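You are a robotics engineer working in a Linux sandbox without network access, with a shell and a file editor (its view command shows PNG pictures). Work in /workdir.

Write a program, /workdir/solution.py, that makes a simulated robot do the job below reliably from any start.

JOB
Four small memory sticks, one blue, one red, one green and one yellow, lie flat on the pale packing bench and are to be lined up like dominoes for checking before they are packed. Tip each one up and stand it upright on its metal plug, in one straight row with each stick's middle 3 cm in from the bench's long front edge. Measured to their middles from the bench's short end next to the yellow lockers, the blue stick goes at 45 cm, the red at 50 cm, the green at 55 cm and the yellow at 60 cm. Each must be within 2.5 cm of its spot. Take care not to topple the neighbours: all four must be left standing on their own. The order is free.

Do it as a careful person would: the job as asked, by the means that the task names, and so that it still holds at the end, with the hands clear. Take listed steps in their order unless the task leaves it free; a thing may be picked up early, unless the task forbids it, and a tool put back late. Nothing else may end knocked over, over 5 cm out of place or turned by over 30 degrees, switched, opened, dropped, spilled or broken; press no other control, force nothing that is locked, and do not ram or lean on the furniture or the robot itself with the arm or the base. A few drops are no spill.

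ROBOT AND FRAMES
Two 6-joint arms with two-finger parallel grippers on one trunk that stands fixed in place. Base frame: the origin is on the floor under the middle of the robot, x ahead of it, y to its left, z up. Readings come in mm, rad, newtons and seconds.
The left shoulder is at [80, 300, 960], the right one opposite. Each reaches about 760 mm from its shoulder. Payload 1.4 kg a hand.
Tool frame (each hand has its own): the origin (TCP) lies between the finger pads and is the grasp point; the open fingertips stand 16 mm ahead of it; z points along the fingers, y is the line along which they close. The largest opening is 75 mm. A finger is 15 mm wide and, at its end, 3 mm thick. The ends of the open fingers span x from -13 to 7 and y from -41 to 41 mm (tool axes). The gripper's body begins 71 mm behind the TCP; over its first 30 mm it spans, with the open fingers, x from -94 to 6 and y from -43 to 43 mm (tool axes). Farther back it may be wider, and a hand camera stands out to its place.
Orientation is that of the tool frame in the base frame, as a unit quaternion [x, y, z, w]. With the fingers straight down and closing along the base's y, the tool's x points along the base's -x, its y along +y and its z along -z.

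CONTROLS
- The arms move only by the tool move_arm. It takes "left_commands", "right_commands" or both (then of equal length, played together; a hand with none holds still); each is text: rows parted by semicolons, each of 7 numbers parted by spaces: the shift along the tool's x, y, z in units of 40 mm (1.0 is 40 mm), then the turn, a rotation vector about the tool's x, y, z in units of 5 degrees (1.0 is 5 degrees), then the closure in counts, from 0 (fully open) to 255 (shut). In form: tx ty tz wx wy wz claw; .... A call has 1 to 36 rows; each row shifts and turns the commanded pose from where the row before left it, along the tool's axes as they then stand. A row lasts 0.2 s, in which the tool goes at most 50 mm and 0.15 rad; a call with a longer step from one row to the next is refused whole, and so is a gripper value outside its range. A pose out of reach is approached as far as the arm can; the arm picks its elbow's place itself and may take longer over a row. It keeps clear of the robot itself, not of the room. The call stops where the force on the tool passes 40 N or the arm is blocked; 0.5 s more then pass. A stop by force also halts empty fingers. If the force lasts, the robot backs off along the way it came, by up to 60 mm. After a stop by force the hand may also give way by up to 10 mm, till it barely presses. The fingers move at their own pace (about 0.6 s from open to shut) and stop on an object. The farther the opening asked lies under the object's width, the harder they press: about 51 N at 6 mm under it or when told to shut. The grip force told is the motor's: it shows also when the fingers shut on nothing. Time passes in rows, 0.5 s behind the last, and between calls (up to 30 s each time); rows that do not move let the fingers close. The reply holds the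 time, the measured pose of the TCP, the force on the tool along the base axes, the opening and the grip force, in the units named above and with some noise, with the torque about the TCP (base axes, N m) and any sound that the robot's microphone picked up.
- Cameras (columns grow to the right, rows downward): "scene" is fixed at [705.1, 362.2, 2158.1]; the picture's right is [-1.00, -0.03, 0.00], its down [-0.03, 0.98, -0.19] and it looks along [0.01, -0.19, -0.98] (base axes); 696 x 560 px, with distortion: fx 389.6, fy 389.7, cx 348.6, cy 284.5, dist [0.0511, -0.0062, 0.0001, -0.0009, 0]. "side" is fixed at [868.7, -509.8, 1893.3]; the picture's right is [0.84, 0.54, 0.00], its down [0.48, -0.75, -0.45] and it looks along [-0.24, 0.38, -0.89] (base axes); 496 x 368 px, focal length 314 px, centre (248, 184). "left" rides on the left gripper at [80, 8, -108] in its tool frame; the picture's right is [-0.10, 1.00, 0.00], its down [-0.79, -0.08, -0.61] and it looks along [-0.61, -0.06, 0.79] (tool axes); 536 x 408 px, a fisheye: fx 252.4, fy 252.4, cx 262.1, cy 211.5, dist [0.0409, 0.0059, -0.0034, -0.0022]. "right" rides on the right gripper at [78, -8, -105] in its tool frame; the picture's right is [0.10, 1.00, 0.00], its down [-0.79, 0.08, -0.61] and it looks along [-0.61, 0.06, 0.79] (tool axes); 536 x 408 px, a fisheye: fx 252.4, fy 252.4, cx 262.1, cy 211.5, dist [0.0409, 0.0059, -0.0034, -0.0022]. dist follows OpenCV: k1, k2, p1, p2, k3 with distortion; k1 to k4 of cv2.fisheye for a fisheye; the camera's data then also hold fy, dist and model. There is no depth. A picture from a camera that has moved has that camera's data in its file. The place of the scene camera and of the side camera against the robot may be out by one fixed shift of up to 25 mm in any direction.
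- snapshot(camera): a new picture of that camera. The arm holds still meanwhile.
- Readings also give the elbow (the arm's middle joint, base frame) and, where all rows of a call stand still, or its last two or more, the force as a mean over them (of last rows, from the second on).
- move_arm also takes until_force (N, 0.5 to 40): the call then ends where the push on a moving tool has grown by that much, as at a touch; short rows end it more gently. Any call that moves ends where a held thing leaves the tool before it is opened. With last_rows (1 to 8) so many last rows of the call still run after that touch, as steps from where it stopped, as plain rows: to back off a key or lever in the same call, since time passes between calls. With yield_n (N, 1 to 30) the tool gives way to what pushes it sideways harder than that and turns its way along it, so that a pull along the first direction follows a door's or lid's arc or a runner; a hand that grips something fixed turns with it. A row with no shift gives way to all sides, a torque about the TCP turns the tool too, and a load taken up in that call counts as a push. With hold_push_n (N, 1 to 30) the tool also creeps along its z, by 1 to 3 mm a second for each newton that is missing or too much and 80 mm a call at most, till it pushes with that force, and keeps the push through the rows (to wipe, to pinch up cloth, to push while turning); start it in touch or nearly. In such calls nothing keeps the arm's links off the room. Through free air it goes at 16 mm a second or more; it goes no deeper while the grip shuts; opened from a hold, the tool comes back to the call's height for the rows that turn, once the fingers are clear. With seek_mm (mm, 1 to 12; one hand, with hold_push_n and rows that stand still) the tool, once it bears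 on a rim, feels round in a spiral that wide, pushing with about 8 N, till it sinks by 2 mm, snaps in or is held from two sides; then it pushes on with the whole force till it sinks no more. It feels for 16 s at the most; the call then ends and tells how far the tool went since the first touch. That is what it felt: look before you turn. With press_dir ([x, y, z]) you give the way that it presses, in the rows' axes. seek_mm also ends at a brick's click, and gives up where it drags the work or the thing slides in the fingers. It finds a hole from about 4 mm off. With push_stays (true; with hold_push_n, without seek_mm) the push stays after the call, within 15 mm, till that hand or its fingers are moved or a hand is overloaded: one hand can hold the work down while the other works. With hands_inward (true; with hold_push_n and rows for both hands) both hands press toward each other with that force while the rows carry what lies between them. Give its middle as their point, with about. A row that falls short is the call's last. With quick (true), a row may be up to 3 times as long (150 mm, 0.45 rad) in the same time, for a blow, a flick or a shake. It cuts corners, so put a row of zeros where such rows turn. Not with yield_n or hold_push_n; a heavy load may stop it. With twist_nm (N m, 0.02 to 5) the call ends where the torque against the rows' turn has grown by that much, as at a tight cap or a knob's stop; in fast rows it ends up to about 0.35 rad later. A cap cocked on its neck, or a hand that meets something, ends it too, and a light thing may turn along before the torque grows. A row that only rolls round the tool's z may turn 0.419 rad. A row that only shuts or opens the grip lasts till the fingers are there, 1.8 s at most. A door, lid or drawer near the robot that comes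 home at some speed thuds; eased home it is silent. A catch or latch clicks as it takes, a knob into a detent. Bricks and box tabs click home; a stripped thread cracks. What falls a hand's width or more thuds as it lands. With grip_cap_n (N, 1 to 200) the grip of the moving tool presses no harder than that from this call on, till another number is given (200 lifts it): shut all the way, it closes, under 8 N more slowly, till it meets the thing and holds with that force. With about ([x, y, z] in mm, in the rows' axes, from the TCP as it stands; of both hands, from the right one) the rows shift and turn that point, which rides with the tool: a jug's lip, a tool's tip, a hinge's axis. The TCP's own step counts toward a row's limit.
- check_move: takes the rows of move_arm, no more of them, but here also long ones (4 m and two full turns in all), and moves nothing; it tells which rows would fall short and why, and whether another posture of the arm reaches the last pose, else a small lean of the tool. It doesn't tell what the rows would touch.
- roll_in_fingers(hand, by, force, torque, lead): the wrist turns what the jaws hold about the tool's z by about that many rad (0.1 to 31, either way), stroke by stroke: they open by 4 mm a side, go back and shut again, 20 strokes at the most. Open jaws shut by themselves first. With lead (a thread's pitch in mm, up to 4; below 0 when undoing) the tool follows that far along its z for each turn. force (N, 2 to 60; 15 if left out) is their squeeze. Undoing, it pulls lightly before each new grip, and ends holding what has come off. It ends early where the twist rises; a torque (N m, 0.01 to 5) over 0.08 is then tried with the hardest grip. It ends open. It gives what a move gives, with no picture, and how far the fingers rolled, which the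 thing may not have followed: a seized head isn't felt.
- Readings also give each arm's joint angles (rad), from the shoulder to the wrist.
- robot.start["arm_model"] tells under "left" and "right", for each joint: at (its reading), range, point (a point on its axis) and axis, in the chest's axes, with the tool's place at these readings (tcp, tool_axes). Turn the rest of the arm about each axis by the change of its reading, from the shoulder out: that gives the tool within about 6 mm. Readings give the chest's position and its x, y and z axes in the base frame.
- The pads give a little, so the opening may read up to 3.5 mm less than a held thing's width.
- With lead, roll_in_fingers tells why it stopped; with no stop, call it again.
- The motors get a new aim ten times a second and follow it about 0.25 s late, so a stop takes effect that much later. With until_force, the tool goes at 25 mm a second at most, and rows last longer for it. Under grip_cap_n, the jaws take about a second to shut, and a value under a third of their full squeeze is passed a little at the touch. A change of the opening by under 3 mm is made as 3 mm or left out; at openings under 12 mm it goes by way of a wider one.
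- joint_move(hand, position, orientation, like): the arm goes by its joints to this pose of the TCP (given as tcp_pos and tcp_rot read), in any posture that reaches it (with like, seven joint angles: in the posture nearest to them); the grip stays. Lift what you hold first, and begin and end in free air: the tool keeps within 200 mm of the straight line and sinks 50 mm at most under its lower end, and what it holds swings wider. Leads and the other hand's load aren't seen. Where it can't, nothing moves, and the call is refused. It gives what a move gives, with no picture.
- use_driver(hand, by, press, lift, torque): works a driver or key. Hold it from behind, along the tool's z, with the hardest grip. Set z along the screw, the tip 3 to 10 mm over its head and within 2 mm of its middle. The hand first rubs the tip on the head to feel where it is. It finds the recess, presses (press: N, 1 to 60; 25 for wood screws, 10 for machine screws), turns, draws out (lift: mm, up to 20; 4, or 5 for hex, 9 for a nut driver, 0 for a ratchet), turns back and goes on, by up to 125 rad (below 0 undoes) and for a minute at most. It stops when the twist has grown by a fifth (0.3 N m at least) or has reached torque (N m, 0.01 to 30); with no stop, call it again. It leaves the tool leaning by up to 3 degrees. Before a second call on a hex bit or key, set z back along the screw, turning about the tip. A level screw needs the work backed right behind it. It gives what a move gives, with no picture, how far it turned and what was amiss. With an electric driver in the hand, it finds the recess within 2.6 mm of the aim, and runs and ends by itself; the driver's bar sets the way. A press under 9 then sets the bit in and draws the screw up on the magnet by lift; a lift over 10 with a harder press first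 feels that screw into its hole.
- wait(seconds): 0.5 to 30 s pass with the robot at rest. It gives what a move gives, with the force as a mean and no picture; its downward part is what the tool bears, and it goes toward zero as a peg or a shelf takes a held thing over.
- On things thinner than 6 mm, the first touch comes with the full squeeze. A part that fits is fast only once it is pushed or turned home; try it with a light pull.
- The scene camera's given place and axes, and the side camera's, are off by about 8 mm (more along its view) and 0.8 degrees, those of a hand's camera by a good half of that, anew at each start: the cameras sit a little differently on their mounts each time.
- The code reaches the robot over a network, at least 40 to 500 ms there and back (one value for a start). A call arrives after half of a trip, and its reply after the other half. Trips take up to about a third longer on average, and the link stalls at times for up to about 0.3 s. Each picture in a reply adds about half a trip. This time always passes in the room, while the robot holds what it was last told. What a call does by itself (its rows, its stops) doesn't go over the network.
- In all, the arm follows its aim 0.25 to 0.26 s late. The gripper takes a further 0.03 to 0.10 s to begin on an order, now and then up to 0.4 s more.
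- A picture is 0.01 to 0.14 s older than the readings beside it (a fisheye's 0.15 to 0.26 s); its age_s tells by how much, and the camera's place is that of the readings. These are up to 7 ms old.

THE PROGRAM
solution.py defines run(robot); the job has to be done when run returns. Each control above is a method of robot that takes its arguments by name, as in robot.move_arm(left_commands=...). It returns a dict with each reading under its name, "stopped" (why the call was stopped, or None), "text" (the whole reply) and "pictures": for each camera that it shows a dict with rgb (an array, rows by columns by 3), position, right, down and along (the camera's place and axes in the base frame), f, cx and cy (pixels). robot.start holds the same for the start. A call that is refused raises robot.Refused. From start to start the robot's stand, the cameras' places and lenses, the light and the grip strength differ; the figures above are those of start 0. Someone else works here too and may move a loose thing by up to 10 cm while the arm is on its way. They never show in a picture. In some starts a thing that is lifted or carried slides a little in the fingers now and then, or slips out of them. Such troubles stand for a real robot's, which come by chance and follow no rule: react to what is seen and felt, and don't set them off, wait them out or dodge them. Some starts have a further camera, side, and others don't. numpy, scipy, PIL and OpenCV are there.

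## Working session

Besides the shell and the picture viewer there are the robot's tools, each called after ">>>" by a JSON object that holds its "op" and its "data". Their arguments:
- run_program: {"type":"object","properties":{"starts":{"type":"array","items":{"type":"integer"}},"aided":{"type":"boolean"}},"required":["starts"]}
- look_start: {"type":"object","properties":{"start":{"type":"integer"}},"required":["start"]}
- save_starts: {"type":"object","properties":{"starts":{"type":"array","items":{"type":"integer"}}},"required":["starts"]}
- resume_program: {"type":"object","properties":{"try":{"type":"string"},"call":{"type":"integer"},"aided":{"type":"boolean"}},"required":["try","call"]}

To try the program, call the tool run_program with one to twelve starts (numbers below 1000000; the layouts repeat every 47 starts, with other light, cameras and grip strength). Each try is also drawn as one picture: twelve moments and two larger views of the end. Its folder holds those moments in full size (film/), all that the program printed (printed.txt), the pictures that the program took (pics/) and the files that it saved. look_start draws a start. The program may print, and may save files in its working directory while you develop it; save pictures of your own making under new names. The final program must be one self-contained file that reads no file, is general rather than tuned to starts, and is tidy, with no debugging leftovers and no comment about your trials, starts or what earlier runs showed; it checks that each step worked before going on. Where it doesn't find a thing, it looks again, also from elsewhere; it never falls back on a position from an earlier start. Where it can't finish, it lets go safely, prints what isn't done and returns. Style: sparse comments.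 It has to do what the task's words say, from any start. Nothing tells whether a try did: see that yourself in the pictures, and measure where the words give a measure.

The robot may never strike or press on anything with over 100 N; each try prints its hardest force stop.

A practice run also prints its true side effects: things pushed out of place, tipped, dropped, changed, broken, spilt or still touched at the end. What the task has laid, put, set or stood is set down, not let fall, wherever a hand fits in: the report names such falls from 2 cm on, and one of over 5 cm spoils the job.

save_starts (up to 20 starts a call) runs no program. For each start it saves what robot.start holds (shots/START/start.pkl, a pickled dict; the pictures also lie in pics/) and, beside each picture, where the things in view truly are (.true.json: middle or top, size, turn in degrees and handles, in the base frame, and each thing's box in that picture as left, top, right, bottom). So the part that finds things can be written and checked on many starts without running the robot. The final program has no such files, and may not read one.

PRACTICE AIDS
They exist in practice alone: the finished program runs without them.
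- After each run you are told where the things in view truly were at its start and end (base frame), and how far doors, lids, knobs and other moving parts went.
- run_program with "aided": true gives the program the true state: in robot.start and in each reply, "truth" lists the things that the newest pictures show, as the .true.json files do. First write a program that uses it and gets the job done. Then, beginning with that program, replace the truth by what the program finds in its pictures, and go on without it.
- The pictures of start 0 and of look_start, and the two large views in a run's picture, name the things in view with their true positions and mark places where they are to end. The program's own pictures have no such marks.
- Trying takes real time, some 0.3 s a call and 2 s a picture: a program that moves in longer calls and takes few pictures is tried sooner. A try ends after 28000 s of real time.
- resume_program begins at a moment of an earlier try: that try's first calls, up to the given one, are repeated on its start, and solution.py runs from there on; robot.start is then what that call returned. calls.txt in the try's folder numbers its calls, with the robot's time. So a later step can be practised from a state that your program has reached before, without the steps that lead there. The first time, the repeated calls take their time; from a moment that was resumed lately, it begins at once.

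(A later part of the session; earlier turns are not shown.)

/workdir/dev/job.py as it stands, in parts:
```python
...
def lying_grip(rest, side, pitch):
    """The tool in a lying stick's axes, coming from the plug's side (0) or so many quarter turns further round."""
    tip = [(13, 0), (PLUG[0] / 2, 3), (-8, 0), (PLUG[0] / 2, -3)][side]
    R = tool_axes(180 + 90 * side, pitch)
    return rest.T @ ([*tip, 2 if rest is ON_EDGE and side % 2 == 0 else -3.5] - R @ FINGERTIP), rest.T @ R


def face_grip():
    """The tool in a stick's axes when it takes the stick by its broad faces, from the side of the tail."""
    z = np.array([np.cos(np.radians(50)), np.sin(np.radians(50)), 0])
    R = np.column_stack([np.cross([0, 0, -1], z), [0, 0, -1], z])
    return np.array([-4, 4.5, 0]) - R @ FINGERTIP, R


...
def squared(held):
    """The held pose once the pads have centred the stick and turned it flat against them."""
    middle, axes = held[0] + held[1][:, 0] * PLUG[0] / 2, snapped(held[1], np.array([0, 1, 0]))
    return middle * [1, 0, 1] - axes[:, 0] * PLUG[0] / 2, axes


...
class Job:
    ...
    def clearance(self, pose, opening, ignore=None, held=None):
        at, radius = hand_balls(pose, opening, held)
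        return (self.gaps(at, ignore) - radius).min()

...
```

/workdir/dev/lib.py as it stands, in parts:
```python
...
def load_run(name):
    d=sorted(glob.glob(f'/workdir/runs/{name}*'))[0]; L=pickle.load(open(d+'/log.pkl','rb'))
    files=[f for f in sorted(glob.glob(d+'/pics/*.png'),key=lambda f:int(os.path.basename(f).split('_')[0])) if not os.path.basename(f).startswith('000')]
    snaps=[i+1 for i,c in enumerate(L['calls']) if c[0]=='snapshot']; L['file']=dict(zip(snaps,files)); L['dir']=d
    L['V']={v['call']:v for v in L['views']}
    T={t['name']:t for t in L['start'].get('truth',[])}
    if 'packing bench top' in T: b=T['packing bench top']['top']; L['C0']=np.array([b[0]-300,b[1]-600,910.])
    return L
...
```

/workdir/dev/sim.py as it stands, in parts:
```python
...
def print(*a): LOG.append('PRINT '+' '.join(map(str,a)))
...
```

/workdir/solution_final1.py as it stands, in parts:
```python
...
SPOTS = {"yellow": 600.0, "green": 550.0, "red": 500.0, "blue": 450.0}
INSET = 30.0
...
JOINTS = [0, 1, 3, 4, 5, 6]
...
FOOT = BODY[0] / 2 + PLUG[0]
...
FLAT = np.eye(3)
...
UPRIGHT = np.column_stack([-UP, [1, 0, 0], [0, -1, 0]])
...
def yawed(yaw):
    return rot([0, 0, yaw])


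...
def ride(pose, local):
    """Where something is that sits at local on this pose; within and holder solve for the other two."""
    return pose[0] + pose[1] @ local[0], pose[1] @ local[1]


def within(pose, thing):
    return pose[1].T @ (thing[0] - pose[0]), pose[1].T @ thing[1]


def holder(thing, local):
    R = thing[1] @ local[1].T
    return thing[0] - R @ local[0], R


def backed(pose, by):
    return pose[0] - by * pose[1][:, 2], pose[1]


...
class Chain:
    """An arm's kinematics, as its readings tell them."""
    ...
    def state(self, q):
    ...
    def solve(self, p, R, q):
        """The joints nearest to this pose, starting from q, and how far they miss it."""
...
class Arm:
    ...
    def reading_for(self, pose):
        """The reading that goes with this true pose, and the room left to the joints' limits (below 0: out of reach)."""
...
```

```bash
cd /workdir/dev; cat > t36.py <<'EOF'
from lib import *
import re
R=[]
for p in sys.argv[1:]:
  for d in sorted(glob.glob(f'/workdir/runs/{p}*')):
    if not os.path.exists(d+'/log.pkl'): continue
    L=load_run(os.path.basename(d)); ch=Chain(L['start'],'left')
    for l in open(d+'/notes.txt'):
        if 'STOPPED' in l: break
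        m=re.match(r'(\d+)\s+left go \[(.*?)\] miss \[(.*?)\] \[.*?\] tries (-?\d)',l)
        if not m: continue
        c=int(m[1]); p_=np.array(m[2].split(),float); miss=np.array(m[3].split(),float); t=int(m[4]); r=L['calls'][c-1][2]
        if t>=0 and p_[1]<400 and p_[2]<70:
            q=np.array(r['left_joint angles'])[JOINTS]; qm=ch.solve(np.array(r['left_tcp_pos']),Rot.from_quat(r['left_tcp_rot']).as_matrix(),q)[0]
            R.append((q[2],qm[2],np.linalg.norm(miss),t,np.linalg.norm(ch.state(q).p-r['left_tcp_pos'])))
R=np.array(R)
for a,b in ((0,.55),(.55,.65),(.65,.75),(.75,.85),(.85,1),(1,2)):
    k=(R[:,0]>=a)&(R[:,0]<b)
    if k.any(): print(a,b,k.sum(),'model-rep %.3f'%(R[k,1]-R[k,0]).mean(),'pose err %.1f'%R[k,4].mean(),'miss',np.percentile(R[k,2],[50,90,100]).round(1),'tries',R[k,3].mean().round(2))
EOF
python t36.py 013 015 016 017 019_start104; python - <<'EOF'
from lib import *
import pickle
START=pickle.load(open('/workdir/shots/0/start.pkl','rb'))
job=Job(SimpleNamespace(start=START))
held=squared(within(lying_grip(FLAT,0,54),(np.zeros(3),FLAT)))
for lay,corner in (('B',(530,-350)),('C',(480,-350)),('A',(480,-400))):
    for a in (job.left,job.right): a.calibration.x[12:]=-np.array([*corner,910.])
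    job.sticks={c:(np.array([INSET,SPOTS[c],FOOT]),UPRIGHT) for c in ('red','green','yellow')}
    job.sticks.update({c+'x':(np.array([59.7,101+50*i,4.65]),yawed(np.radians(200))) for i,c in enumerate(('blue','red','green'))})
    print(lay)
    for place in ((60,290,38),(45,290,38),(60,310,38),(45,310,38),(60,330,38),(45,330,38),(60,350,38)):
        out=[]
        for angles in itertools.product((225,235,245),(4,16,28),(-8,-18)):
            stick=np.array(place,float),Rot.from_euler("ZYX",angles,degrees=True).as_matrix()
            giver,taker=holder(stick,held),ride(stick,face_grip())
            gap=min(job.clearance(giver,40,held=held),job.clearance(taker,31),job.clearance(backed(taker,45),31))
            e=[]
            for a,p in ((job.left,taker),(job.right,giver)):
                rd,room=a.reading_for(p); e+=[a.chain.solve(*rd,a.chain.at)[0][2],room]
            if gap>15 and min(e[1],e[3])>.2: out.append((round(min(e[0],e[2]),2),angles,round(gap),np.round(e,2)))
        print('  ',place,len(out),*sorted(out,key=lambda o:-o[0])[:2])
EOF
```

```text
0 0.55 4 model-rep -0.001 pose err 0.5 miss [4.5 7.8 7.9] tries 1.5
0.55 0.65 17 model-rep -0.003 pose err 0.5 miss [1.6 4.8 9.9] tries 0.82
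0.65 0.75 25 model-rep -0.002 pose err 0.5 miss [1.6 2.1 6.6] tries 0.6
0.75 0.85 31 model-rep -0.000 pose err 0.6 miss [1.6 6.5 8. ] tries 0.94
0.85 1 79 model-rep 0.001 pose err 0.6 miss [1.4 2.  5.4] tries 0.42
1 2 190 model-rep 0.000 pose err 0.5 miss [1.4 1.9 5.7] tries 0.47
B
   (60, 290, 38) 1 (np.float64(0.81), (235, 16, -18), 21, array([0.81, 0.56, 0.89, 0.64]))
   (45, 290, 38) 4 (np.float64(1.04), (235, 28, -8), 20, array([1.04, 0.76, 1.57, 0.76])) (np.float64(0.98), (235, 16, -18), 18, array([0.98, 0.7 , 1.04, 0.73]))
   (60, 310, 38) 1 (np.float64(0.86), (235, 16, -18), 16, array([0.87, 0.62, 0.86, 0.61]))
   (45, 310, 38) 2 (np.float64(1.09), (235, 28, -8), 20, array([1.09, 0.73, 1.55, 0.8 ])) (np.float64(0.65), (225, 28, -8), 20, array([0.65, 0.4 , 1.68, 0.98]))
   (60, 330, 38) 0
   (45, 330, 38) 2 (np.float64(1.14), (235, 28, -8), 18, array([1.14, 0.7 , 1.52, 0.83])) (np.float64(0.48), (225, 28, -18), 19, array([0.48, 0.23, 1.56, 0.83]))
   (60, 350, 38) 0
C
   (60, 290, 38) 6 (np.float64(1.27), (235, 16, -18), 21, array([1.27, 0.72, 1.32, 0.74])) (np.float64(1.09), (225, 16, -8), 21, array([1.09, 0.49, 1.61, 1.04]))
   (45, 290, 38) 6 (np.float64(1.42), (235, 28, -8), 20, array([1.42, 0.79, 1.83, 0.78])) (np.float64(1.38), (235, 16, -18), 18, array([1.38, 0.73, 1.41, 0.74]))
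   (60, 310, 38) 5 (np.float64(1.3), (235, 16, -18), 16, array([1.32, 0.69, 1.3 , 0.76])) (np.float64(1.13), (225, 16, -8), 20, array([1.13, 0.46, 1.58, 1.08]))
   (45, 310, 38) 4 (np.float64(1.46), (235, 28, -8), 20, array([1.46, 0.75, 1.81, 0.82])) (np.float64(1.2), (225, 28, -8), 20, array([1.2 , 0.6 , 1.92, 1.01]))
   (60, 330, 38) 3 (np.float64(1.11), (225, 28, -8), 20, array([1.11, 0.57, 1.82, 1.04])) (np.float64(1.01), (225, 16, -18), 16, array([1.01, 0.53, 1.46, 0.93]))
   (45, 330, 38) 2 (np.float64(1.49), (235, 28, -8), 18, array([1.49, 0.72, 1.79, 0.86])) (np.float64(1.13), (225, 28, -18), 19, array([1.13, 0.69, 1.82, 0.86]))
   (60, 350, 38) 2 (np.float64(1.14), (225, 28, -8), 16, array([1.14, 0.54, 1.79, 1.08])) (np.float64(1.03), (225, 28, -18), 19, array([1.03, 0.66, 1.72, 0.89]))
A
   (60, 290, 38) 6 (np.float64(1.13), (235, 16, -18), 21, array([1.13, 0.8 , 1.33, 0.68])) (np.float64(1.02), (245, 16, -18), 19, array([1.37, 0.76, 1.02, 0.49]))
   (45, 290, 38) 6 (np.float64(1.28), (235, 28, -8), 20, array([1.28, 0.86, 1.85, 0.69])) (np.float64(1.25), (235, 16, -18), 18, array([1.25, 0.81, 1.43, 0.68]))
   (60, 310, 38) 5 (np.float64(1.2), (235, 16, -18), 16, array([1.2 , 0.77, 1.33, 0.7 ])) (np.float64(1.01), (225, 16, -8), 20, array([1.01, 0.53, 1.64, 1.  ]))
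   (45, 310, 38) 4 (np.float64(1.34), (235, 28, -8), 20, array([1.34, 0.83, 1.85, 0.73])) (np.float64(1.07), (225, 28, -8), 20, array([1.07, 0.67, 1.98, 0.91]))
   (60, 330, 38) 3 (np.float64(1.0), (225, 28, -8), 20, array([1.  , 0.63, 1.89, 0.94])) (np.float64(0.9), (225, 16, -18), 16, array([0.9 , 0.59, 1.52, 0.85]))
   (45, 330, 38) 2 (np.float64(1.39), (235, 28, -8), 18, array([1.39, 0.8 , 1.84, 0.77])) (np.float64(1.01), (225, 28, -18), 19, array([1.01, 0.75, 1.87, 0.76]))
   (60, 350, 38) 2 (np.float64(1.05), (225, 28, -8), 16, array([1.05, 0.61, 1.87, 0.98])) (np.float64(0.92), (225, 28, -18), 19, array([0.92, 0.67, 1.78, 0.79]))
```

```bash
cd /workdir/dev; ls; wc -l kin.py vis.py est.py arm.py job.py; cat kin.py
```

```text
arm.py
build.sh
dbg.py
est.py
final.sh
job.py
kin.py
lib.py
mont.py
obs.pkl
p1.txt
p2.txt
p3.txt
plan_tail.py
plans.py
plug.pkl
r1.py
r2.py
r3.py
r4.py
r5.py
r6.py
rests.pkl
rows.pkl
show.py
show2.py
sim.py
t1.py
t10.py
t11.py
t12.py
t13.py
t14.py
t15.py
t16.py
t17.py
t18.py
t19.py
t2.py
t20.py
t21.py
t22.py
t23.py
t24.py
t25.py
t26.py
t27.py
t28.py
t29.py
t3.py
t30.py
t31.py
t32.py
t33.py
t34.py
t35.py
t36.py
t4.py
t5.py
t6.py
t7.py
t8.py
t9.py
vis.py
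x1.py
x2.py
x3.py
x_base.py
  164 kin.py
  401 vis.py
   99 est.py
  114 arm.py
  564 job.py
 1342 total
"""Stand four memory sticks on their plugs in a row along the bench's front edge.

The right hand lifts a stick by its narrow sides, the left hand takes it over by its broad faces and sets it down upright.
The hand cameras find the sticks and the bench, and correct what the arms' readings say.

A pose is (place, axes as columns), in mm in the bench's frame: x in from the front edge, y along from the lockers' end,
z up from the top. A stick's axes run towards its plug, across its width and through its thickness, from its body's middle.
"""
import itertools
from types import SimpleNamespace

import cv2
import numpy as np
from scipy import ndimage
from scipy.spatial.distance import cdist
from scipy.spatial.transform import Rotation as Rot

# The job
SPOTS = {"yellow": 600.0, "green": 550.0, "red": 500.0, "blue": 450.0}
INSET = 30.0
TOLERANCE = 15.0
MEETING_PLACES = (60, 290, 38), (60, 330, 38), (60, 310, 55), (50, 360, 42), (65, 260, 42)
PATIENCE = 40

# The robot
JOINTS = [0, 1, 3, 4, 5, 6]
DRAG = np.array([3, 12, 6, 5, 5, 4]) * 1e-3
WIDEST = 75.0
FINGERTIP = np.array([5.8, 0, 16])
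FINGERTIP_OUT = 2.0
CAMERA = np.array([80.0, 0, -108])

# The bench and the sticks
CHAMFER = 2.8
BODY = np.array([40.2, 18.0, 9.3])
PLUG = np.array([11.8, 12.0, 4.5])
LENGTH = BODY[0] + PLUG[0]
FOOT = BODY[0] / 2 + PLUG[0]
CORNERS = np.array(list(itertools.product((-0.5, 0.5), repeat=3)))
PLUG_CORNERS = CORNERS * PLUG + [LENGTH / 2, 0, 0]
STICK_CORNERS = np.vstack([CORNERS * BODY, PLUG_CORNERS])
ROUNDED_BODY = np.vstack([np.sign(CORNERS) * (BODY / 2 - [back, 3.2 - radius * np.cos(a), 3.2 - radius * np.sin(a)])
                          for back, radius in ((0, 1.5), (1.7, 3.2)) for a in np.linspace(0, np.pi / 2, 4)])
UP = np.array([0.0, 0.0, 1.0])
FLAT = np.eye(3)
ON_EDGE = np.column_stack([[1, 0, 0], UP, [0, -1, 0]])
UPRIGHT = np.column_stack([-UP, [1, 0, 0], [0, -1, 0]])

# Their looks
HUES = {"blue": (222, 22), "red": (357, 20), "green": (135, 35), "yellow": (44, 16)}
PALEST = {"blue": 0.3, "red": 0.36, "green": 0.27, "yellow": 0.55}
LACKS = {"blue": (0.7, 0.3, 0), "red": (0, 0.5, 0.5), "green": (0.5, 0, 0.5), "yellow": (0, 0, 1)}
TINTS = {"blue": (-0.7, -0.3, 1), "red": (1, -0.5, -0.5), "green": (-0.7, 1, -0.3), "yellow": (0.6, 0.4, -1)}
EDGE_BIAS = 0.25
COMPASS = np.array([[np.cos(a), np.sin(a)] for a in np.arange(24) * np.pi / 12])


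class Trouble(Exception):
    """A step went wrong, but may be tried again."""


class Lost(Trouble):
    """Something cannot be found or reached."""


def unit(v):
    return v / np.linalg.norm(v)


def rot(v):
    return cv2.Rodrigues(np.asarray(v, float))[0]


def rotvec(R):
    return Rot.from_matrix(R).as_rotvec()


def yawed(yaw):
    return rot([0, 0, yaw])


def between(a, b, step=28.0, turn=0.1):
    """Poses from a to b, starting and ending gently."""
    shift, spin = b[0] - a[0], rotvec(b[1] @ a[1].T)
    count = max(3, int(np.ceil(np.pi / 2 * max(np.linalg.norm(shift) / step, np.linalg.norm(spin) / turn))))
    return [(a[0] + s * shift, rot(s * spin) @ a[1]) for s in (1 - np.cos(np.pi * np.arange(1, count + 1) / count)) / 2]


def angle_between(a, b):
    return np.linalg.norm(rotvec(a @ b.T))


def ride(pose, local):
    """Where something is that sits at local on this pose; within and holder solve for the other two."""
    return pose[0] + pose[1] @ local[0], pose[1] @ local[1]


def within(pose, thing):
    return pose[1].T @ (thing[0] - pose[0]), pose[1].T @ thing[1]


def holder(thing, local):
    R = thing[1] @ local[1].T
    return thing[0] - R @ local[0], R


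def backed(pose, by):
    return pose[0] - by * pose[1][:, 2], pose[1]


def raised(pose, by):
    return pose[0] + by * UP, pose[1]


def tool_axes(heading, pitch):
    """The tool pointing this way, so many degrees below level, with its camera underneath."""
    a, p = np.radians([heading, pitch])
    z = np.array([np.cos(p) * np.cos(a), np.cos(p) * np.sin(a), -np.sin(p)])
    y = np.array([-np.sin(a), np.cos(a), 0.0])
    return np.column_stack([np.cross(y, z), y, z])


class Chain:
    """An arm's kinematics, as its readings tell them."""

    def __init__(self, start, hand):
        model, chest = start["arm_model"][hand], np.array(start["chest position"])
        self.at = np.array(model["at"])[JOINTS]
        self.low, self.high = (np.array(model["range"])[JOINTS] + [0.02, -0.02]).T
        self.low[2] = 0.25  # the elbow stays bent
        self.points = np.array(model["point"])[JOINTS] + chest
        self.axes = [unit(axis) for axis in np.array(model["axis"], float)[JOINTS]]
        self.tcp = np.array(model["tcp"]) + chest
        self.R = Rot.from_matrix(np.array(model["tool_axes"]).T).as_matrix()

    def state(self, q):
        R, t, points, axes = np.eye(3), np.zeros(3), [], []
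        for axis, point, angle in zip(self.axes, self.points, q - self.at):
            points.append(R @ point + t)
            axes.append(R @ axis)
            R = R @ rot(axis * angle)
            t = points[-1] - R @ point
        return SimpleNamespace(q=q, p=R @ self.tcp + t, R=R @ self.R, joint_points=np.array(points), joint_axes=np.array(axes))

    def solve(self, p, R, q):
        """The joints nearest to this pose, starting from q, and how far they miss it."""
        best = q, np.inf
        for _ in range(40):
            state = self.state(q)
            error = np.r_[p - state.p, 200 * rotvec(R @ state.R.T)]
            best = min(best, (q, np.linalg.norm(error)), key=lambda result: result[1])
            if best[1] < 0.05:
                break
            slopes = np.vstack([np.cross(state.joint_axes, state.p - state.joint_points).T, 200 * state.joint_axes.T])
            for _ in range(2):
                step = np.linalg.solve(slopes.T @ slopes + 30 * np.eye(6), slopes.T @ error)
                slopes[:, (q <= self.low) & (step < 0) | (q >= self.high) & (step > 0)] = 0
            if np.abs(step).max() < 1e-5:
                break
            q = np.clip(q + step * min(1, 0.4 / np.abs(step).max()), self.low, self.high)
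        return best

    def room(self, q):
        return np.minimum(q - self.low, self.high - q).min()
```

```bash
cd /workdir/dev; cat job.py
```

```text
def hand_balls(pose, opening, held=None):
    """Middles and radii of balls that stand for fingers, gripper, wrist, camera and a held stick."""
    balls = [[x, side * (opening / 2 + out * (3 + back / 4)), 16 - back, 0]
             for back in (0, 7, 14, 22, 32, 44, 58, 72, 87) for x in np.linspace(7, -1 - back, 2 + back // 10)
             for side in (-1, 1) for out in (0, 1)]
    balls += [[x, y, z, 8] for x in np.linspace(-86, -2, 6) for y in (-35, -12, 12, 35) for z in (-79, -93)]
    balls += [[-44, 0, z, r] for z, r in ((-115, 38), (-140, 40), (-166, 50), (-200, 50))]
    balls += [[x, 0, -108, r] for x, r in ((20, 12), (40, 12), (60, 12), (80, 20))]
    if held is not None:
        balls += [[*corner, 0] for corner in held[0] + STICK_CORNERS @ held[1].T]
    balls = np.array(balls, float)
    return pose[0] + balls[:, :3] @ pose[1].T, balls[:, 3]


def over(x, y, z, heading, pitch):
    return np.array([x, y, z], float), tool_axes(heading, pitch)


def lying_grip(rest, side, pitch):
    """The tool in a lying stick's axes, coming from the plug's side (0) or so many quarter turns further round."""
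    tip = [(13, 0), (PLUG[0] / 2, 3), (-8, 0), (PLUG[0] / 2, -3)][side]
    R = tool_axes(180 + 90 * side, pitch)
    return rest.T @ ([*tip, 2 if rest is ON_EDGE and side % 2 == 0 else -3.5] - R @ FINGERTIP), rest.T @ R


def face_grip():
    """The tool in a stick's axes when it takes the stick by its broad faces, from the side of the tail."""
    z = np.array([np.cos(np.radians(50)), np.sin(np.radians(50)), 0])
    R = np.column_stack([np.cross([0, 0, -1], z), [0, 0, -1], z])
    return np.array([-4, 4.5, 0]) - R @ FINGERTIP, R


def width_in(grip):
    return np.abs(grip[1][:, 1]) @ [LENGTH, *BODY[1:]]


def holds_with(arm, grip):
    return arm.colour and angle_between(arm.held[1].T, grip[1]) < 0.8


def rest_of(stick):
    return (UPRIGHT, ON_EDGE, FLAT)[np.abs(stick[1][2]).argmax()]


def snapped(axes, onto):
    """These axes, turned just so far that one of them runs along onto."""
    way = axes[:, np.abs(onto @ axes).argmax()]
    return rot(np.cross(way, onto * np.sign(way @ onto))) @ axes


def squared(held):
    """The held pose once the pads have centred the stick and turned it flat against them."""
    middle, axes = held[0] + held[1][:, 0] * PLUG[0] / 2, snapped(held[1], np.array([0, 1, 0]))
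    return middle * [1, 0, 1] - axes[:, 0] * PLUG[0] / 2, axes


def in_work_area(point):
    return -10 < point[0] < 300 and -10 < point[1] < 740


class Job:
    def __init__(self, robot):
        self.robot = robot
        self.left, self.right = Arm(robot, "left"), Arm(robot, "right")
        self.bench_known = False
        self.sticks, self.last_seen = {}, {}
        self.failed_meeting, self.failed_picks = None, []

    # Seeing

    def look(self, arm, doubt=20):
        view = arm.snapshot()
        arm.calibration.use_room(view)
        if self.bench_known:
            before = view.pos  #D
            view.rims = [arm.calibration.use_rim(view, k, -doubt, doubt, least=40 if doubt <= 20 else 110) for k in (0, 1)]
            note(f"  look {arm.name} rims", view.rims, "moved", view.pos - before)  #D
        keep(view)  #D
        return view

    def spot_resting(self, view, colours):
        """Note the sticks that rest on the bench in this view; they also tell the bench's height."""
        found = {}
        for colour in colours:
            fits = [fit for rest in ((FLAT, ON_EDGE, UPRIGHT) if self.bench_known else (FLAT,))
                    for fit in resting_sticks(view, colour, rest, self.bench_known, self.sticks.get(colour))
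                    if fit["centre"][1] < view.pos[1] + 350 and (not self.bench_known or in_work_area(fit["centre"]))]
            if fits:
                fit = max(fits, key=lambda fit: fit["share"] - 5 * fit["badness"])
                rest = rest_of((fit["centre"], fit["axes"]))
                doubt = 0.5 + 1.5 * np.sqrt(rest[2] @ fit["cov"][:3, :3] @ rest[2])
                found[colour] = within(view.pose, (fit["centre"], fit["axes"])), rest_height(rest), doubt
                keep_fit(view, fit)  #D
        for colour, (local, height, doubt) in found.items():
            view.calibration.use_point(view, colour, local[0], UP, height, doubt)
        for colour, (local, _, _) in found.items():
            (centre, axes), known = ride(view.pose, local), self.sticks.get(colour)
            if known is None or np.linalg.norm(local[0]) < 200 or np.linalg.norm(centre - known[0]) > 20:
                self.sticks[colour] = centre, snapped(axes, UP)
            note(f"  {colour} rests", np.abs(axes[2]).argmax(), centre, "yaw %.1f" % yaw_of((centre, axes)))  #D
        return found

    def spot_near(self, view, colour, expected, *doubts, **search):
        fit = find_near(view, colour, expected, *doubts, **search)
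        note(f"  {colour} near:", fit and (expected[1].T @ (fit["centre"] - expected[0]), np.degrees(rotvec(expected[1].T @ fit["axes"])), fit["count"], round(float(fit["share"]), 2)), [f and round(float(f["share"]), 2) for f in view.tried])  #D
        keep_fit(view, fit or dict(centre=expected[0], axes=expected[1]), (colour, expected, doubts, search))  #D
        return fit and (fit["centre"], fit["axes"])

    # Moving

    def gaps(self, points, ignore=None):
        """How far each point is from the bench and the sticks on it."""
        outside = [points * [-1, -1, 1]]
        outside += [np.abs((points - centre) @ axes - [PLUG[0] / 2, 0, 0]) - [LENGTH / 2, *BODY[1:] / 2]
                    for colour, (centre, axes) in self.sticks.items() if colour != ignore]
        outside = np.array(outside)
        return (np.linalg.norm(np.maximum(outside, 0), axis=2) + np.minimum(outside.max(2), 0)).min(0)

    def clearance(self, pose, opening, ignore=None, held=None):
        at, radius = hand_balls(pose, opening, held)
        return (self.gaps(at, ignore) - radius).min()

    def hands_apart(self, arm, pose):
        other = self.other(arm)
        (a, ra), (b, rb) = hand_balls(pose, arm.span, arm.held), hand_balls(other.pose, other.span, other.held)
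        return (cdist(a, b) - ra[:, None] - rb).min()

    def route(self, arm, goal, close=None):
        """Go to the goal by the lowest way that keeps clear."""
        def gap(pose):
            return min(self.clearance(pose, arm.span, held=arm.held), self.hands_apart(arm, pose) - 5)

        start = arm.pose
        needed = min(15, gap(start) - 2, max(gap(goal) - 2, 1))
        ways = [[goal], [(start[0], goal[1]), goal], [(goal[0], start[1]), goal]]
        ways += [[move(start, by), move(goal, by), goal] for by in (15, 35, 70, 120) for move in (raised, backed)]
        for way in ways:
            poses = (pose for a, b in zip([start] + way, way) for pose in between(a, b, 15))
            if all(gap(pose) >= needed for pose in poses) and arm.reaches(*way, room=0):
                note(f"  travel {arm.name} way", [way is w for w in ways].index(True), "needed %.0f" % needed)  #D
                return arm.go(*way, close=close)
        raise Trouble(f"the {arm.name} hand has no clear way")

    def travel(self, arm, goal, close=None):
        """The same, after an idle hand has made room."""
        other = self.other(arm)
        needed = min(35, self.hands_apart(arm, arm.pose) - 2)
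        if not other.colour and any(self.hands_apart(arm, pose) < needed for pose in between(arm.pose, goal, 15)):
            if other is self.left:
                self.route(other, other.nearest(over(-30, max(arm.pose[0][1], goal[0][1]) + 190, 120, -20, 40)))
            else:
                self.route(other, other.nearest(over(10, min(arm.pose[0][1], goal[0][1]) - 190, 120, 20, 50)))
        self.route(arm, goal, close)

    def hover(self, arm, *place):
        goal = arm.nearest(over(*place))
        if np.linalg.norm(goal[0] - arm.pose[0]) > 8 or angle_between(goal[1], arm.pose[1]) > 0.05:
            self.travel(arm, goal)

    def touch_down(self, arm):
        """Lower what the hand holds in small steps until the bench stops it."""
        start, heights = arm.pose, [arm.pose[0][2]]
        for depth in range(2, 30, 2):
            arm.go(raised(start, -depth))
            heights.append(arm.pose[0][2])
            note("   down", ride(arm.pose, arm.held)[0], "behind %.1f" % (heights[-1] - heights[0] + depth), arm.state.force)  #D
            if len(heights) > 3 and heights[-1] - (heights[0] - depth) > 4.5 and heights[-3] - heights[-1] < 1.3:
                arm.go(raised(arm.pose, -1))
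                return
        raise Trouble(f"the {arm.colour} stick did not meet the bench")

    def close_on(self, arm, colour, stick):
        held = squared(within(arm.pose, stick))
        size = width_in((held[0], held[1].T))
        width = arm.grip(0)
        note("  width", width, "held", held[0])  #D
        if abs(width + 1.2 - size) > 3:
            raise Trouble(f"the {arm.name} hand's grip on the {colour} stick failed")
        arm.colour, arm.held = colour, held
        self.sticks.pop(colour, None)

    def let_go(self, arm, opening, back):
        arm.grip(opening)
        arm.colour = arm.held = None
        arm.go(backed(arm.pose, back), step=10)

    # The steps

    def find_bench(self):
        """Find the bench's corner beside the sticks with the right hand's camera, and confirm it from nearer by."""
        arm, home = self.right, self.right.state.p
        for aside, pitch in ((60, 55), (200, 55), (-80, 55), (130, 45), (0, 45), (300, 50)):
            arm.calibration, self.bench_known, self.sticks = Calibration(), False, {}
            arm.go((home + [30, aside, 0], tool_axes(0, pitch)))
            view = self.look(arm)
            arm.calibration.use_fingertips(view)
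            if len(self.spot_resting(view, SPOTS)) < 2:
                continue
            nearest = np.min([centre for centre, _ in self.sticks.values()], 0)
            if not all(arm.calibration.use_rim(view, k, nearest[k] - 250, nearest[k] - 15) for k in (0, 1)):
                continue
            self.bench_known, self.sticks = True, {}
            self.spot_resting(view, SPOTS)
            arm.go(arm.nearest(over(30, 170, 95, 10, 55)))
            view = self.look(arm)
            arm.calibration.use_fingertips(view)
            if self.spot_resting(view, SPOTS) and all(view.rims):
                return
        raise Lost("the bench's corner and the sticks were not found")

    def survey(self):
        """Find the bench and the sticks, and learn how each arm's readings are off."""
        for arm in (self.right, self.left):
            p, R = arm.pose
            arm.go((p + 100 * UP, R), (p + 185 * UP, tool_axes(0, 60)))
        self.find_bench()
        self.right.go(self.right.nearest(over(-20, 80, 110, 0, 55)))
        arm, rims_seen = self.left, 0
        arm.calibration.start_from(self.right.calibration)
        for place in ((0, 560, 160, 0, 55), (10, 350, 130, -55, 45), (30, 520, 70, 0, 42),
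                      (-20, 480, 110, -20, 55), (0, 620, 110, 10, 50)):
            self.hover(arm, *place)
            view = self.look(arm, doubt=80 if rims_seen < 2 else 20)
            arm.calibration.use_fingertips(view)
            if place[1] < 400:
                known = dict(self.sticks)
                self.spot_resting(view, SPOTS)
                self.sticks.update(known)
            rims_seen += view.rims[0]
            if rims_seen == 3:
                return
        raise Lost("the left hand's camera does not find the bench's front edge")

    def search(self, colour):
        """Look for a lying stick, first where it was last seen."""
        places = [(self.right, over(x, y, 110, heading, 55))
                  for x, y, heading in ((20, 230, 10), (20, 80, 0), (20, 370, 30), (110, 150, 10))]
        places += [(self.left, over(x, y, 120, heading, 55))
                   for x, y, heading in ((20, 480, -10), (20, 630, 0), (40, 380, -45), (110, 560, 0))]
        last = self.last_seen.get(colour, places[0][1][0])
        for arm, pose in sorted(places, key=lambda place: np.linalg.norm(place[1][0] + [40, 0, 0] - last)):
            self.travel(arm, arm.nearest(pose))
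            if colour in self.spot_resting(self.look(arm), self.unplaced()):
                return
        raise Lost(f"the {colour} stick is nowhere to be seen")

    def other(self, arm):
        return self.left if arm is self.right else self.right

    def has_room(self, arm, colour, stick, grip, play):
        """Whether the hand can come to this grip on a stick, work its fingers there, and leave."""
        pose = ride(stick, grip)
        poses = raised(pose, 2), raised(pose, 22), backed(pose, 25), backed(pose, 50)
        return (pose[1][0, 2] > 0.08 and arm.reaches(*poses, room=0.05)
                and min(self.clearance(pose, width_in(grip) + wider, colour) for pose in poses for wider in (0, play)) > 1.5)

    def grips_for(self, arm, colour, stick, sides):
        """Grips on a lying stick that have room, leave it in sight, and have not failed again and again."""
        stick = np.array([*stick[0][:2], rest_height(stick[1])]), stick[1]
        for side, pitch in itertools.product(sides, (58, 54, 50, 46, 42)):
            grip = lying_grip(rest_of(stick), side, pitch)
            eyes = [ride(backed(ride(stick, grip), back), (CAMERA, FLAT))[0] for back in (0, 50)]
            failures = sum(hand is arm and failed == colour and angle_between(axes, grip[1]) < 0.5
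                           for hand, failed, axes in self.failed_picks)
            if (failures < 3 and all(self.gaps(np.linspace(eye, stick[0] + 4 * UP, 40), colour).min() > 3 for eye in eyes)
                    and self.has_room(arm, colour, stick, grip, 23)):
                yield grip

    def pick(self, arm, colour, grip):
        """Take a lying stick; False if it no longer lies as it did."""
        stick = self.sticks[colour]
        self.failed_picks.append((arm, colour, grip[1]))
        arm.opening = min(WIDEST, width_in(grip) + 24)
        self.travel(arm, backed(ride(stick, grip), 50))
        for height in (14, 0, 0, 0, None):
            view, before = self.look(arm), stick
            if not self.spot_resting(view, [colour]) and (height == 14 or not shows_at(view, colour, stick[0])):
                self.last_seen[colour] = self.sticks.pop(colour)[0]
                arm.go(backed(arm.pose, 30))
                return False
            stick = self.sticks[colour]
            if np.linalg.norm(stick[0] - before[0]) > (20 if height == 14 else 9) or angle_between(stick[1], before[1]) > 0.2:
                self.spot_resting(view, [other for other in self.unplaced() if other != colour])
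                arm.go(backed(arm.pose, 30))
                return False
            off = ride(stick, grip)[0] - arm.pose[0]
            note("  grasp off", off @ stick[1])  #D
            if height is None or np.linalg.norm(off[:2]) < 3 and abs(off[2]) < 1.8:
                break
            arm.go(raised(ride(stick, grip), height), close=2, step=10)
        self.close_on(arm, colour, stick)
        self.failed_picks = []
        arm.go(raised(arm.pose, 22), step=10)
        return True

    def better_lay(self, colour):
        """Arm, grip and pose with which to lay a stick down anew for the right hand. One on its narrow side is leant over."""
        rest = rest_of(self.sticks[colour])
        grips = [(arm, grip) for arm in (self.right, self.left)
                 for grip in self.grips_for(arm, colour, self.sticks[colour], (0, 2, 1, 3))]
        others = [centre for other, (centre, _) in self.sticks.items() if other != colour]
        places = [place for y in (330, 280, 380, 230, 180, 130) for place in ((75, y), (55, y))
                  if all(np.linalg.norm(place - centre[:2]) > 60 for centre in others)]
        headings = [yawed(np.radians(215 + turn)) for turn in sorted(range(-180, 180, 15), key=abs)]
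        for leans in ((0.6, -0.6), (0,)) if rest is ON_EDGE else ((0,),):
            for heading, place, (arm, grip), lean in itertools.product(headings, places, grips, leans):
                axes = heading @ rest @ rot([lean, 0, 0])
                target = np.array([*place, rest_height(axes)]), axes
                if ((not lean or width_in(grip) < BODY[1]) and self.has_room(arm, colour, target, grip, 13)
                        and any(self.grips_for(self.right, colour, (target[0], heading), range(4)))):
                    note("  relay", arm.name, grip[1][:, 2], target[0], yaw_of(target), target[1][2])  #D
                    return arm, grip, target
        raise Lost(f"the {colour} stick cannot be taken where it lies")

    def take_lying(self, colour):
        """Pick a stick up for the hand-over, or else first lay it better for that."""
        stick = self.sticks[colour]
        grip = rest_of(stick) is FLAT and next(self.grips_for(self.right, colour, stick, [0]), None)
        if grip:
            self.pick(self.right, colour, grip)
            return
        arm, grip, target = self.better_lay(colour)
        if self.pick(arm, colour, grip):
            self.travel(arm, holder(raised(target, 18), arm.held))
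            self.put_down(arm)

    def put_down(self, arm):
        """Set what the hand holds on the bench below it."""
        colour = arm.colour
        arm.go(raised(arm.pose, 7 - self.clearance(arm.pose, arm.span, held=arm.held)), step=8)
        self.touch_down(arm)
        self.last_seen[colour] = ride(arm.pose, arm.held)[0]
        self.let_go(arm, arm.state.width + 14, 50)

    def check_hold(self):
        """See how the stick sits in the left hand now, and how far it has slid."""
        arm, before = self.left, self.left.held
        view = self.look(arm)
        seen = self.spot_near(view, arm.colour, ride(arm.pose, arm.held), 6, (0.01, 0.01, 0.01))
        if arm.state.width < 4:
            raise Trouble(f"the {arm.colour} stick has left the left hand")
        if seen:
            arm.held = squared(within(arm.pose, (seen[0], ride(arm.pose, before)[1])))
        note("  held", within(ride(arm.pose, arm.held), arm.pose)[0], "width", arm.state.width)  #D
        return np.linalg.norm(arm.held[0] - before[0])

    def meeting_pose(self):
        """A low pose for the stick in which both hands reach it with room to spare."""
        def ease(stick):
            giver, taker = holder(stick, self.right.held), ride(stick, face_grip())
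            gap = min(self.clearance(giver, 40, held=self.right.held),
                      self.clearance(taker, 31), self.clearance(backed(taker, 45), 31))
            if gap < 8:
                return gap - 100
            return min(gap, 60 * min(self.right.reading_for(giver)[1], self.left.reading_for(taker)[1]), 20) - stick[0][2] / 5

        choices = [(np.array(place), Rot.from_euler("ZYX", angles, degrees=True).as_matrix())
                   for place in MEETING_PLACES if place[1] != self.failed_meeting
                   for angles in itertools.product((225, 235, 245), (4, 16, 28), (-8, -18))]
        best = max(choices, key=ease)
        note("  meeting", best[0], best[1][:, 0], "ease %.1f" % ease(best))  #D
        if ease(best) < -best[0][2] / 5:
            raise Trouble("the hands cannot meet")
        return best

    def reach_for(self, colour, stick):
        """Bring the left hand's open fingers round a stick's broad faces; gives the last view and the stick's pose."""
        arm = self.left
        arm.opening = 31
        self.travel(arm, backed(ride(stick, face_grip()), 50))
        # From afar a view tells the distance only roughly, so it is half trusted.
        for back, trust in ((20, 0.5), (0, 0.5), (0, 1), (0, 1), (None, 1)):
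            view = self.look(arm)
            if back:
                seen = self.spot_near(view, colour, stick, 8, (0.01, 0.3, 0.01), turns=(0, -0.2, 0.2, -0.4, 0.4))
            else:
                seen = self.spot_near(view, colour, stick, 4, (0.01, 0.05, 0.01))
            if not seen:
                raise Trouble(f"the left hand does not see the {colour} stick")
            sight = unit(seen[0] - view.pos)
            stick = seen[0] - (1 - trust) * sight * (sight @ (seen[0] - stick[0])), seen[1]
            off = within(arm.pose, ride(stick, face_grip()))[0]
            note("  grasp off", off)  #D
            if back is None or abs(off[1]) < 2 and np.linalg.norm(off) < 3.2:
                return view, stick
            arm.go(backed(ride(stick, face_grip()), back), close=2, step=10)

    def hand_over(self):
        giver, taker, colour = self.right, self.left, self.right.colour
        meeting = self.meeting_pose()
        self.failed_meeting = meeting[0][1]
        self.travel(giver, holder(meeting, giver.held), close=3)
        self.look(giver)
        offered = ride(giver.pose, giver.held)
        mishap(self, "meeting", giver)  #D
        view, stick = self.reach_for(colour, offered)
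        local = within(view.pose, stick)
        taker.calibration.use_point(view, "other hand", local[0], np.eye(3), offered[0], 2.5)
        self.close_on(taker, colour, ride(view.pose, local))
        self.failed_meeting = None
        self.let_go(giver, 42, 55)

    def take_standing(self, colour):
        centre, axes = self.sticks[colour]
        stick = centre, axes @ rot([np.pi * (axes[0, 1] < 0), 0, 0])
        if not self.has_room(self.left, colour, stick, face_grip(), 22):
            raise Lost(f"the {colour} stick cannot be taken where it stands")
        self.close_on(self.left, colour, self.reach_for(colour, stick)[1])
        self.left.go(raised(self.left.pose, 16), step=10)

    def stand_up(self):
        arm, colour = self.left, self.left.colour

        def standing(height, inset=INSET):
            return holder((np.array([inset, SPOTS[colour], FOOT + height]), UPRIGHT), arm.held)

        def upright(slide, sideways, inwards):
            slid = self.check_hold()
            self.check_lean()
            stick = ride(arm.pose, arm.held)
            tilt = np.abs(np.degrees(rotvec(stick[1] @ UPRIGHT.T)))
            note("  tilt", np.degrees(rotvec(stick[1] @ UPRIGHT.T)), "at", stick[0] - FOOT * UP)  #D
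            return slid < slide and tilt[0] < sideways and tilt[1] < inwards

        self.check_hold()
        mishap(self, "taken", arm)  #D
        if self.gaps(np.array([[INSET, SPOTS[colour], 12]]))[0] < 10:
            raise Lost(f"the {colour} stick's spot is not free")
        self.hover(self.right, -40, min(200, arm.pose[0][1] - 100), 105, 50, 35)
        self.travel(arm, standing(16, INSET + 15))
        self.check_hold()
        mishap(self, "row", arm)  #D
        for _ in range(6):
            arm.go(standing(8), close=1.5, step=8)
            if not upright(2, 1.5, 3):
                continue
            self.touch_down(arm)
            if upright(3, 2.5, 6):
                break
            arm.go(raised(arm.pose, 10), step=8)
        else:
            raise Trouble(f"the {colour} stick could not be brought upright")
        mishap(self, "release", arm)  #D
        self.sticks[colour] = ride(arm.pose, arm.held)
        self.let_go(arm, 32, 60)
        if not self.check_standing(self.look(arm), colour):
            raise Trouble(f"the {colour} stick did not stay standing")
        self.hover(self.right, 20, 200, 100, 20, 55)
        self.hover(arm, -30, 450, 120, -35, 35)

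    def check_lean(self):
        """The left camera sees the held stick edge-on; the right one tells how it leans between the pads."""
        arm = self.left
        stick = ride(arm.pose, arm.held)
        for x, gap, z, heading, pitch in ((-60, 115, 105, 50, 35), (-90, 140, 85, 45, 25)):
            self.hover(self.right, x, SPOTS[arm.colour] - gap, z, heading, pitch)
            view = self.look(self.right)
            seen = self.spot_near(view, arm.colour, stick, 4, (0.01, 0.01, 0.2), turns=(0, -0.25, 0.25, -0.5, 0.5))
            if seen:
                arm.held = arm.held[0], arm.held[1] @ yawed(rotvec(stick[1].T @ seen[1])[2])
                return

    def check_standing(self, view, colour):
        centre, axes = self.sticks.pop(colour)
        self.last_seen[colour] = centre
        seen = self.spot_near(view, colour, (np.array([*centre[:2], FOOT]), snapped(axes, UP)), 10, (0.1, 0.02, 0.02))
        if not seen or abs(seen[0][2] - FOOT) > 10:
            return False
        local = within(view.pose, seen)
        view.calibration.use_point(view, colour, local[0], UP, FOOT, 1.0)
        self.sticks[colour] = ride(view.pose, local)
        note(f"  {colour} stands", self.sticks[colour][0] - FOOT * UP)  #D
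        return True

    def check_row(self):
        standing = [colour for colour in SPOTS if self.placed(colour)]
        if standing:
            self.hover(self.right, 0, 200, 120, 20, 55)
            self.hover(self.left, -50, 525, 110, 0, 45)
            view = self.look(self.left)
            for colour in standing:
                self.check_standing(view, colour)

    def placed(self, colour):
        centre, axes = self.sticks.get(colour, (None, FLAT))
        return axes[2, 0] < -0.9 and np.linalg.norm(centre[:2] - [INSET, SPOTS[colour]]) < TOLERANCE

    def unplaced(self):
        return [colour for colour in SPOTS if not self.placed(colour)]

    def bring(self, colour):
        """Do the next step towards this stick's standing on its spot."""
        left, right = self.left, self.right
        if holds_with(left, face_grip()):
            self.stand_up()
        elif holds_with(right, lying_grip(FLAT, 0, 50)):
            self.hand_over()
        elif left.colour or right.colour:
            self.put_down(left if left.colour else right)
        elif colour not in self.sticks:
            self.search(colour)
        elif rest_of(self.sticks[colour]) is UPRIGHT:
            self.take_standing(colour)
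        else:
            self.take_lying(colour)

    def regroup(self):
        """After a mishap, find out what the hands still hold and free the empty ones."""
        reply = self.robot.wait(seconds=1.0)
        for arm in (self.left, self.right):
            arm.read(reply)
            if arm.colour and arm.state.width < 4:
                self.last_seen[arm.colour] = ride(arm.pose, arm.held)[0]
                arm.colour = arm.held = None
        if self.left.colour and self.right.colour:
            self.let_go(self.right, 42, 55)
        for arm in (self.left, self.right):
            if not arm.colour and arm.pose[0][2] < 80:
                arm.grip(max(32, arm.opening))
                arm.go(backed(arm.pose, 50), step=12)
        if not self.left.colour and not self.right.colour:
            self.check_row()

    def work(self):
        """Go on step by step; a stick that has cost too much effort is set down and left."""
        effort, shaken, checked = dict.fromkeys([*SPOTS, None], 0), False, False
        while True:
            todo = [colour for colour in self.unplaced() if effort[colour] < PATIENCE]
            arm = self.left if self.left.colour else self.right
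            colour = arm.colour or next(iter(todo), None)
            note("==", colour, todo)  #D
            effort[colour] += 1
            if colour is None and checked or effort[colour] > 2 * PATIENCE:
                return
            try:
                if shaken:
                    shaken = False
                    self.regroup()
                elif colour in todo:
                    checked = False
                    self.bring(colour)
                elif colour:
                    self.put_down(arm)
                else:
                    self.check_row()
                    checked = True
            except Trouble as trouble:
                print(trouble)
                note("TROUBLE", trouble)  #D
                shaken = True
                effort[colour] += 15 if isinstance(trouble, Lost) else 3


def run(robot):
    job = Job(robot)
    try:
        job.survey()
        job.work()
    except (Trouble, robot.Refused) as trouble:
        print(trouble)
    for colour in job.unplaced():
        print(f"Not done: the {colour} stick does not stand on its spot.")
```

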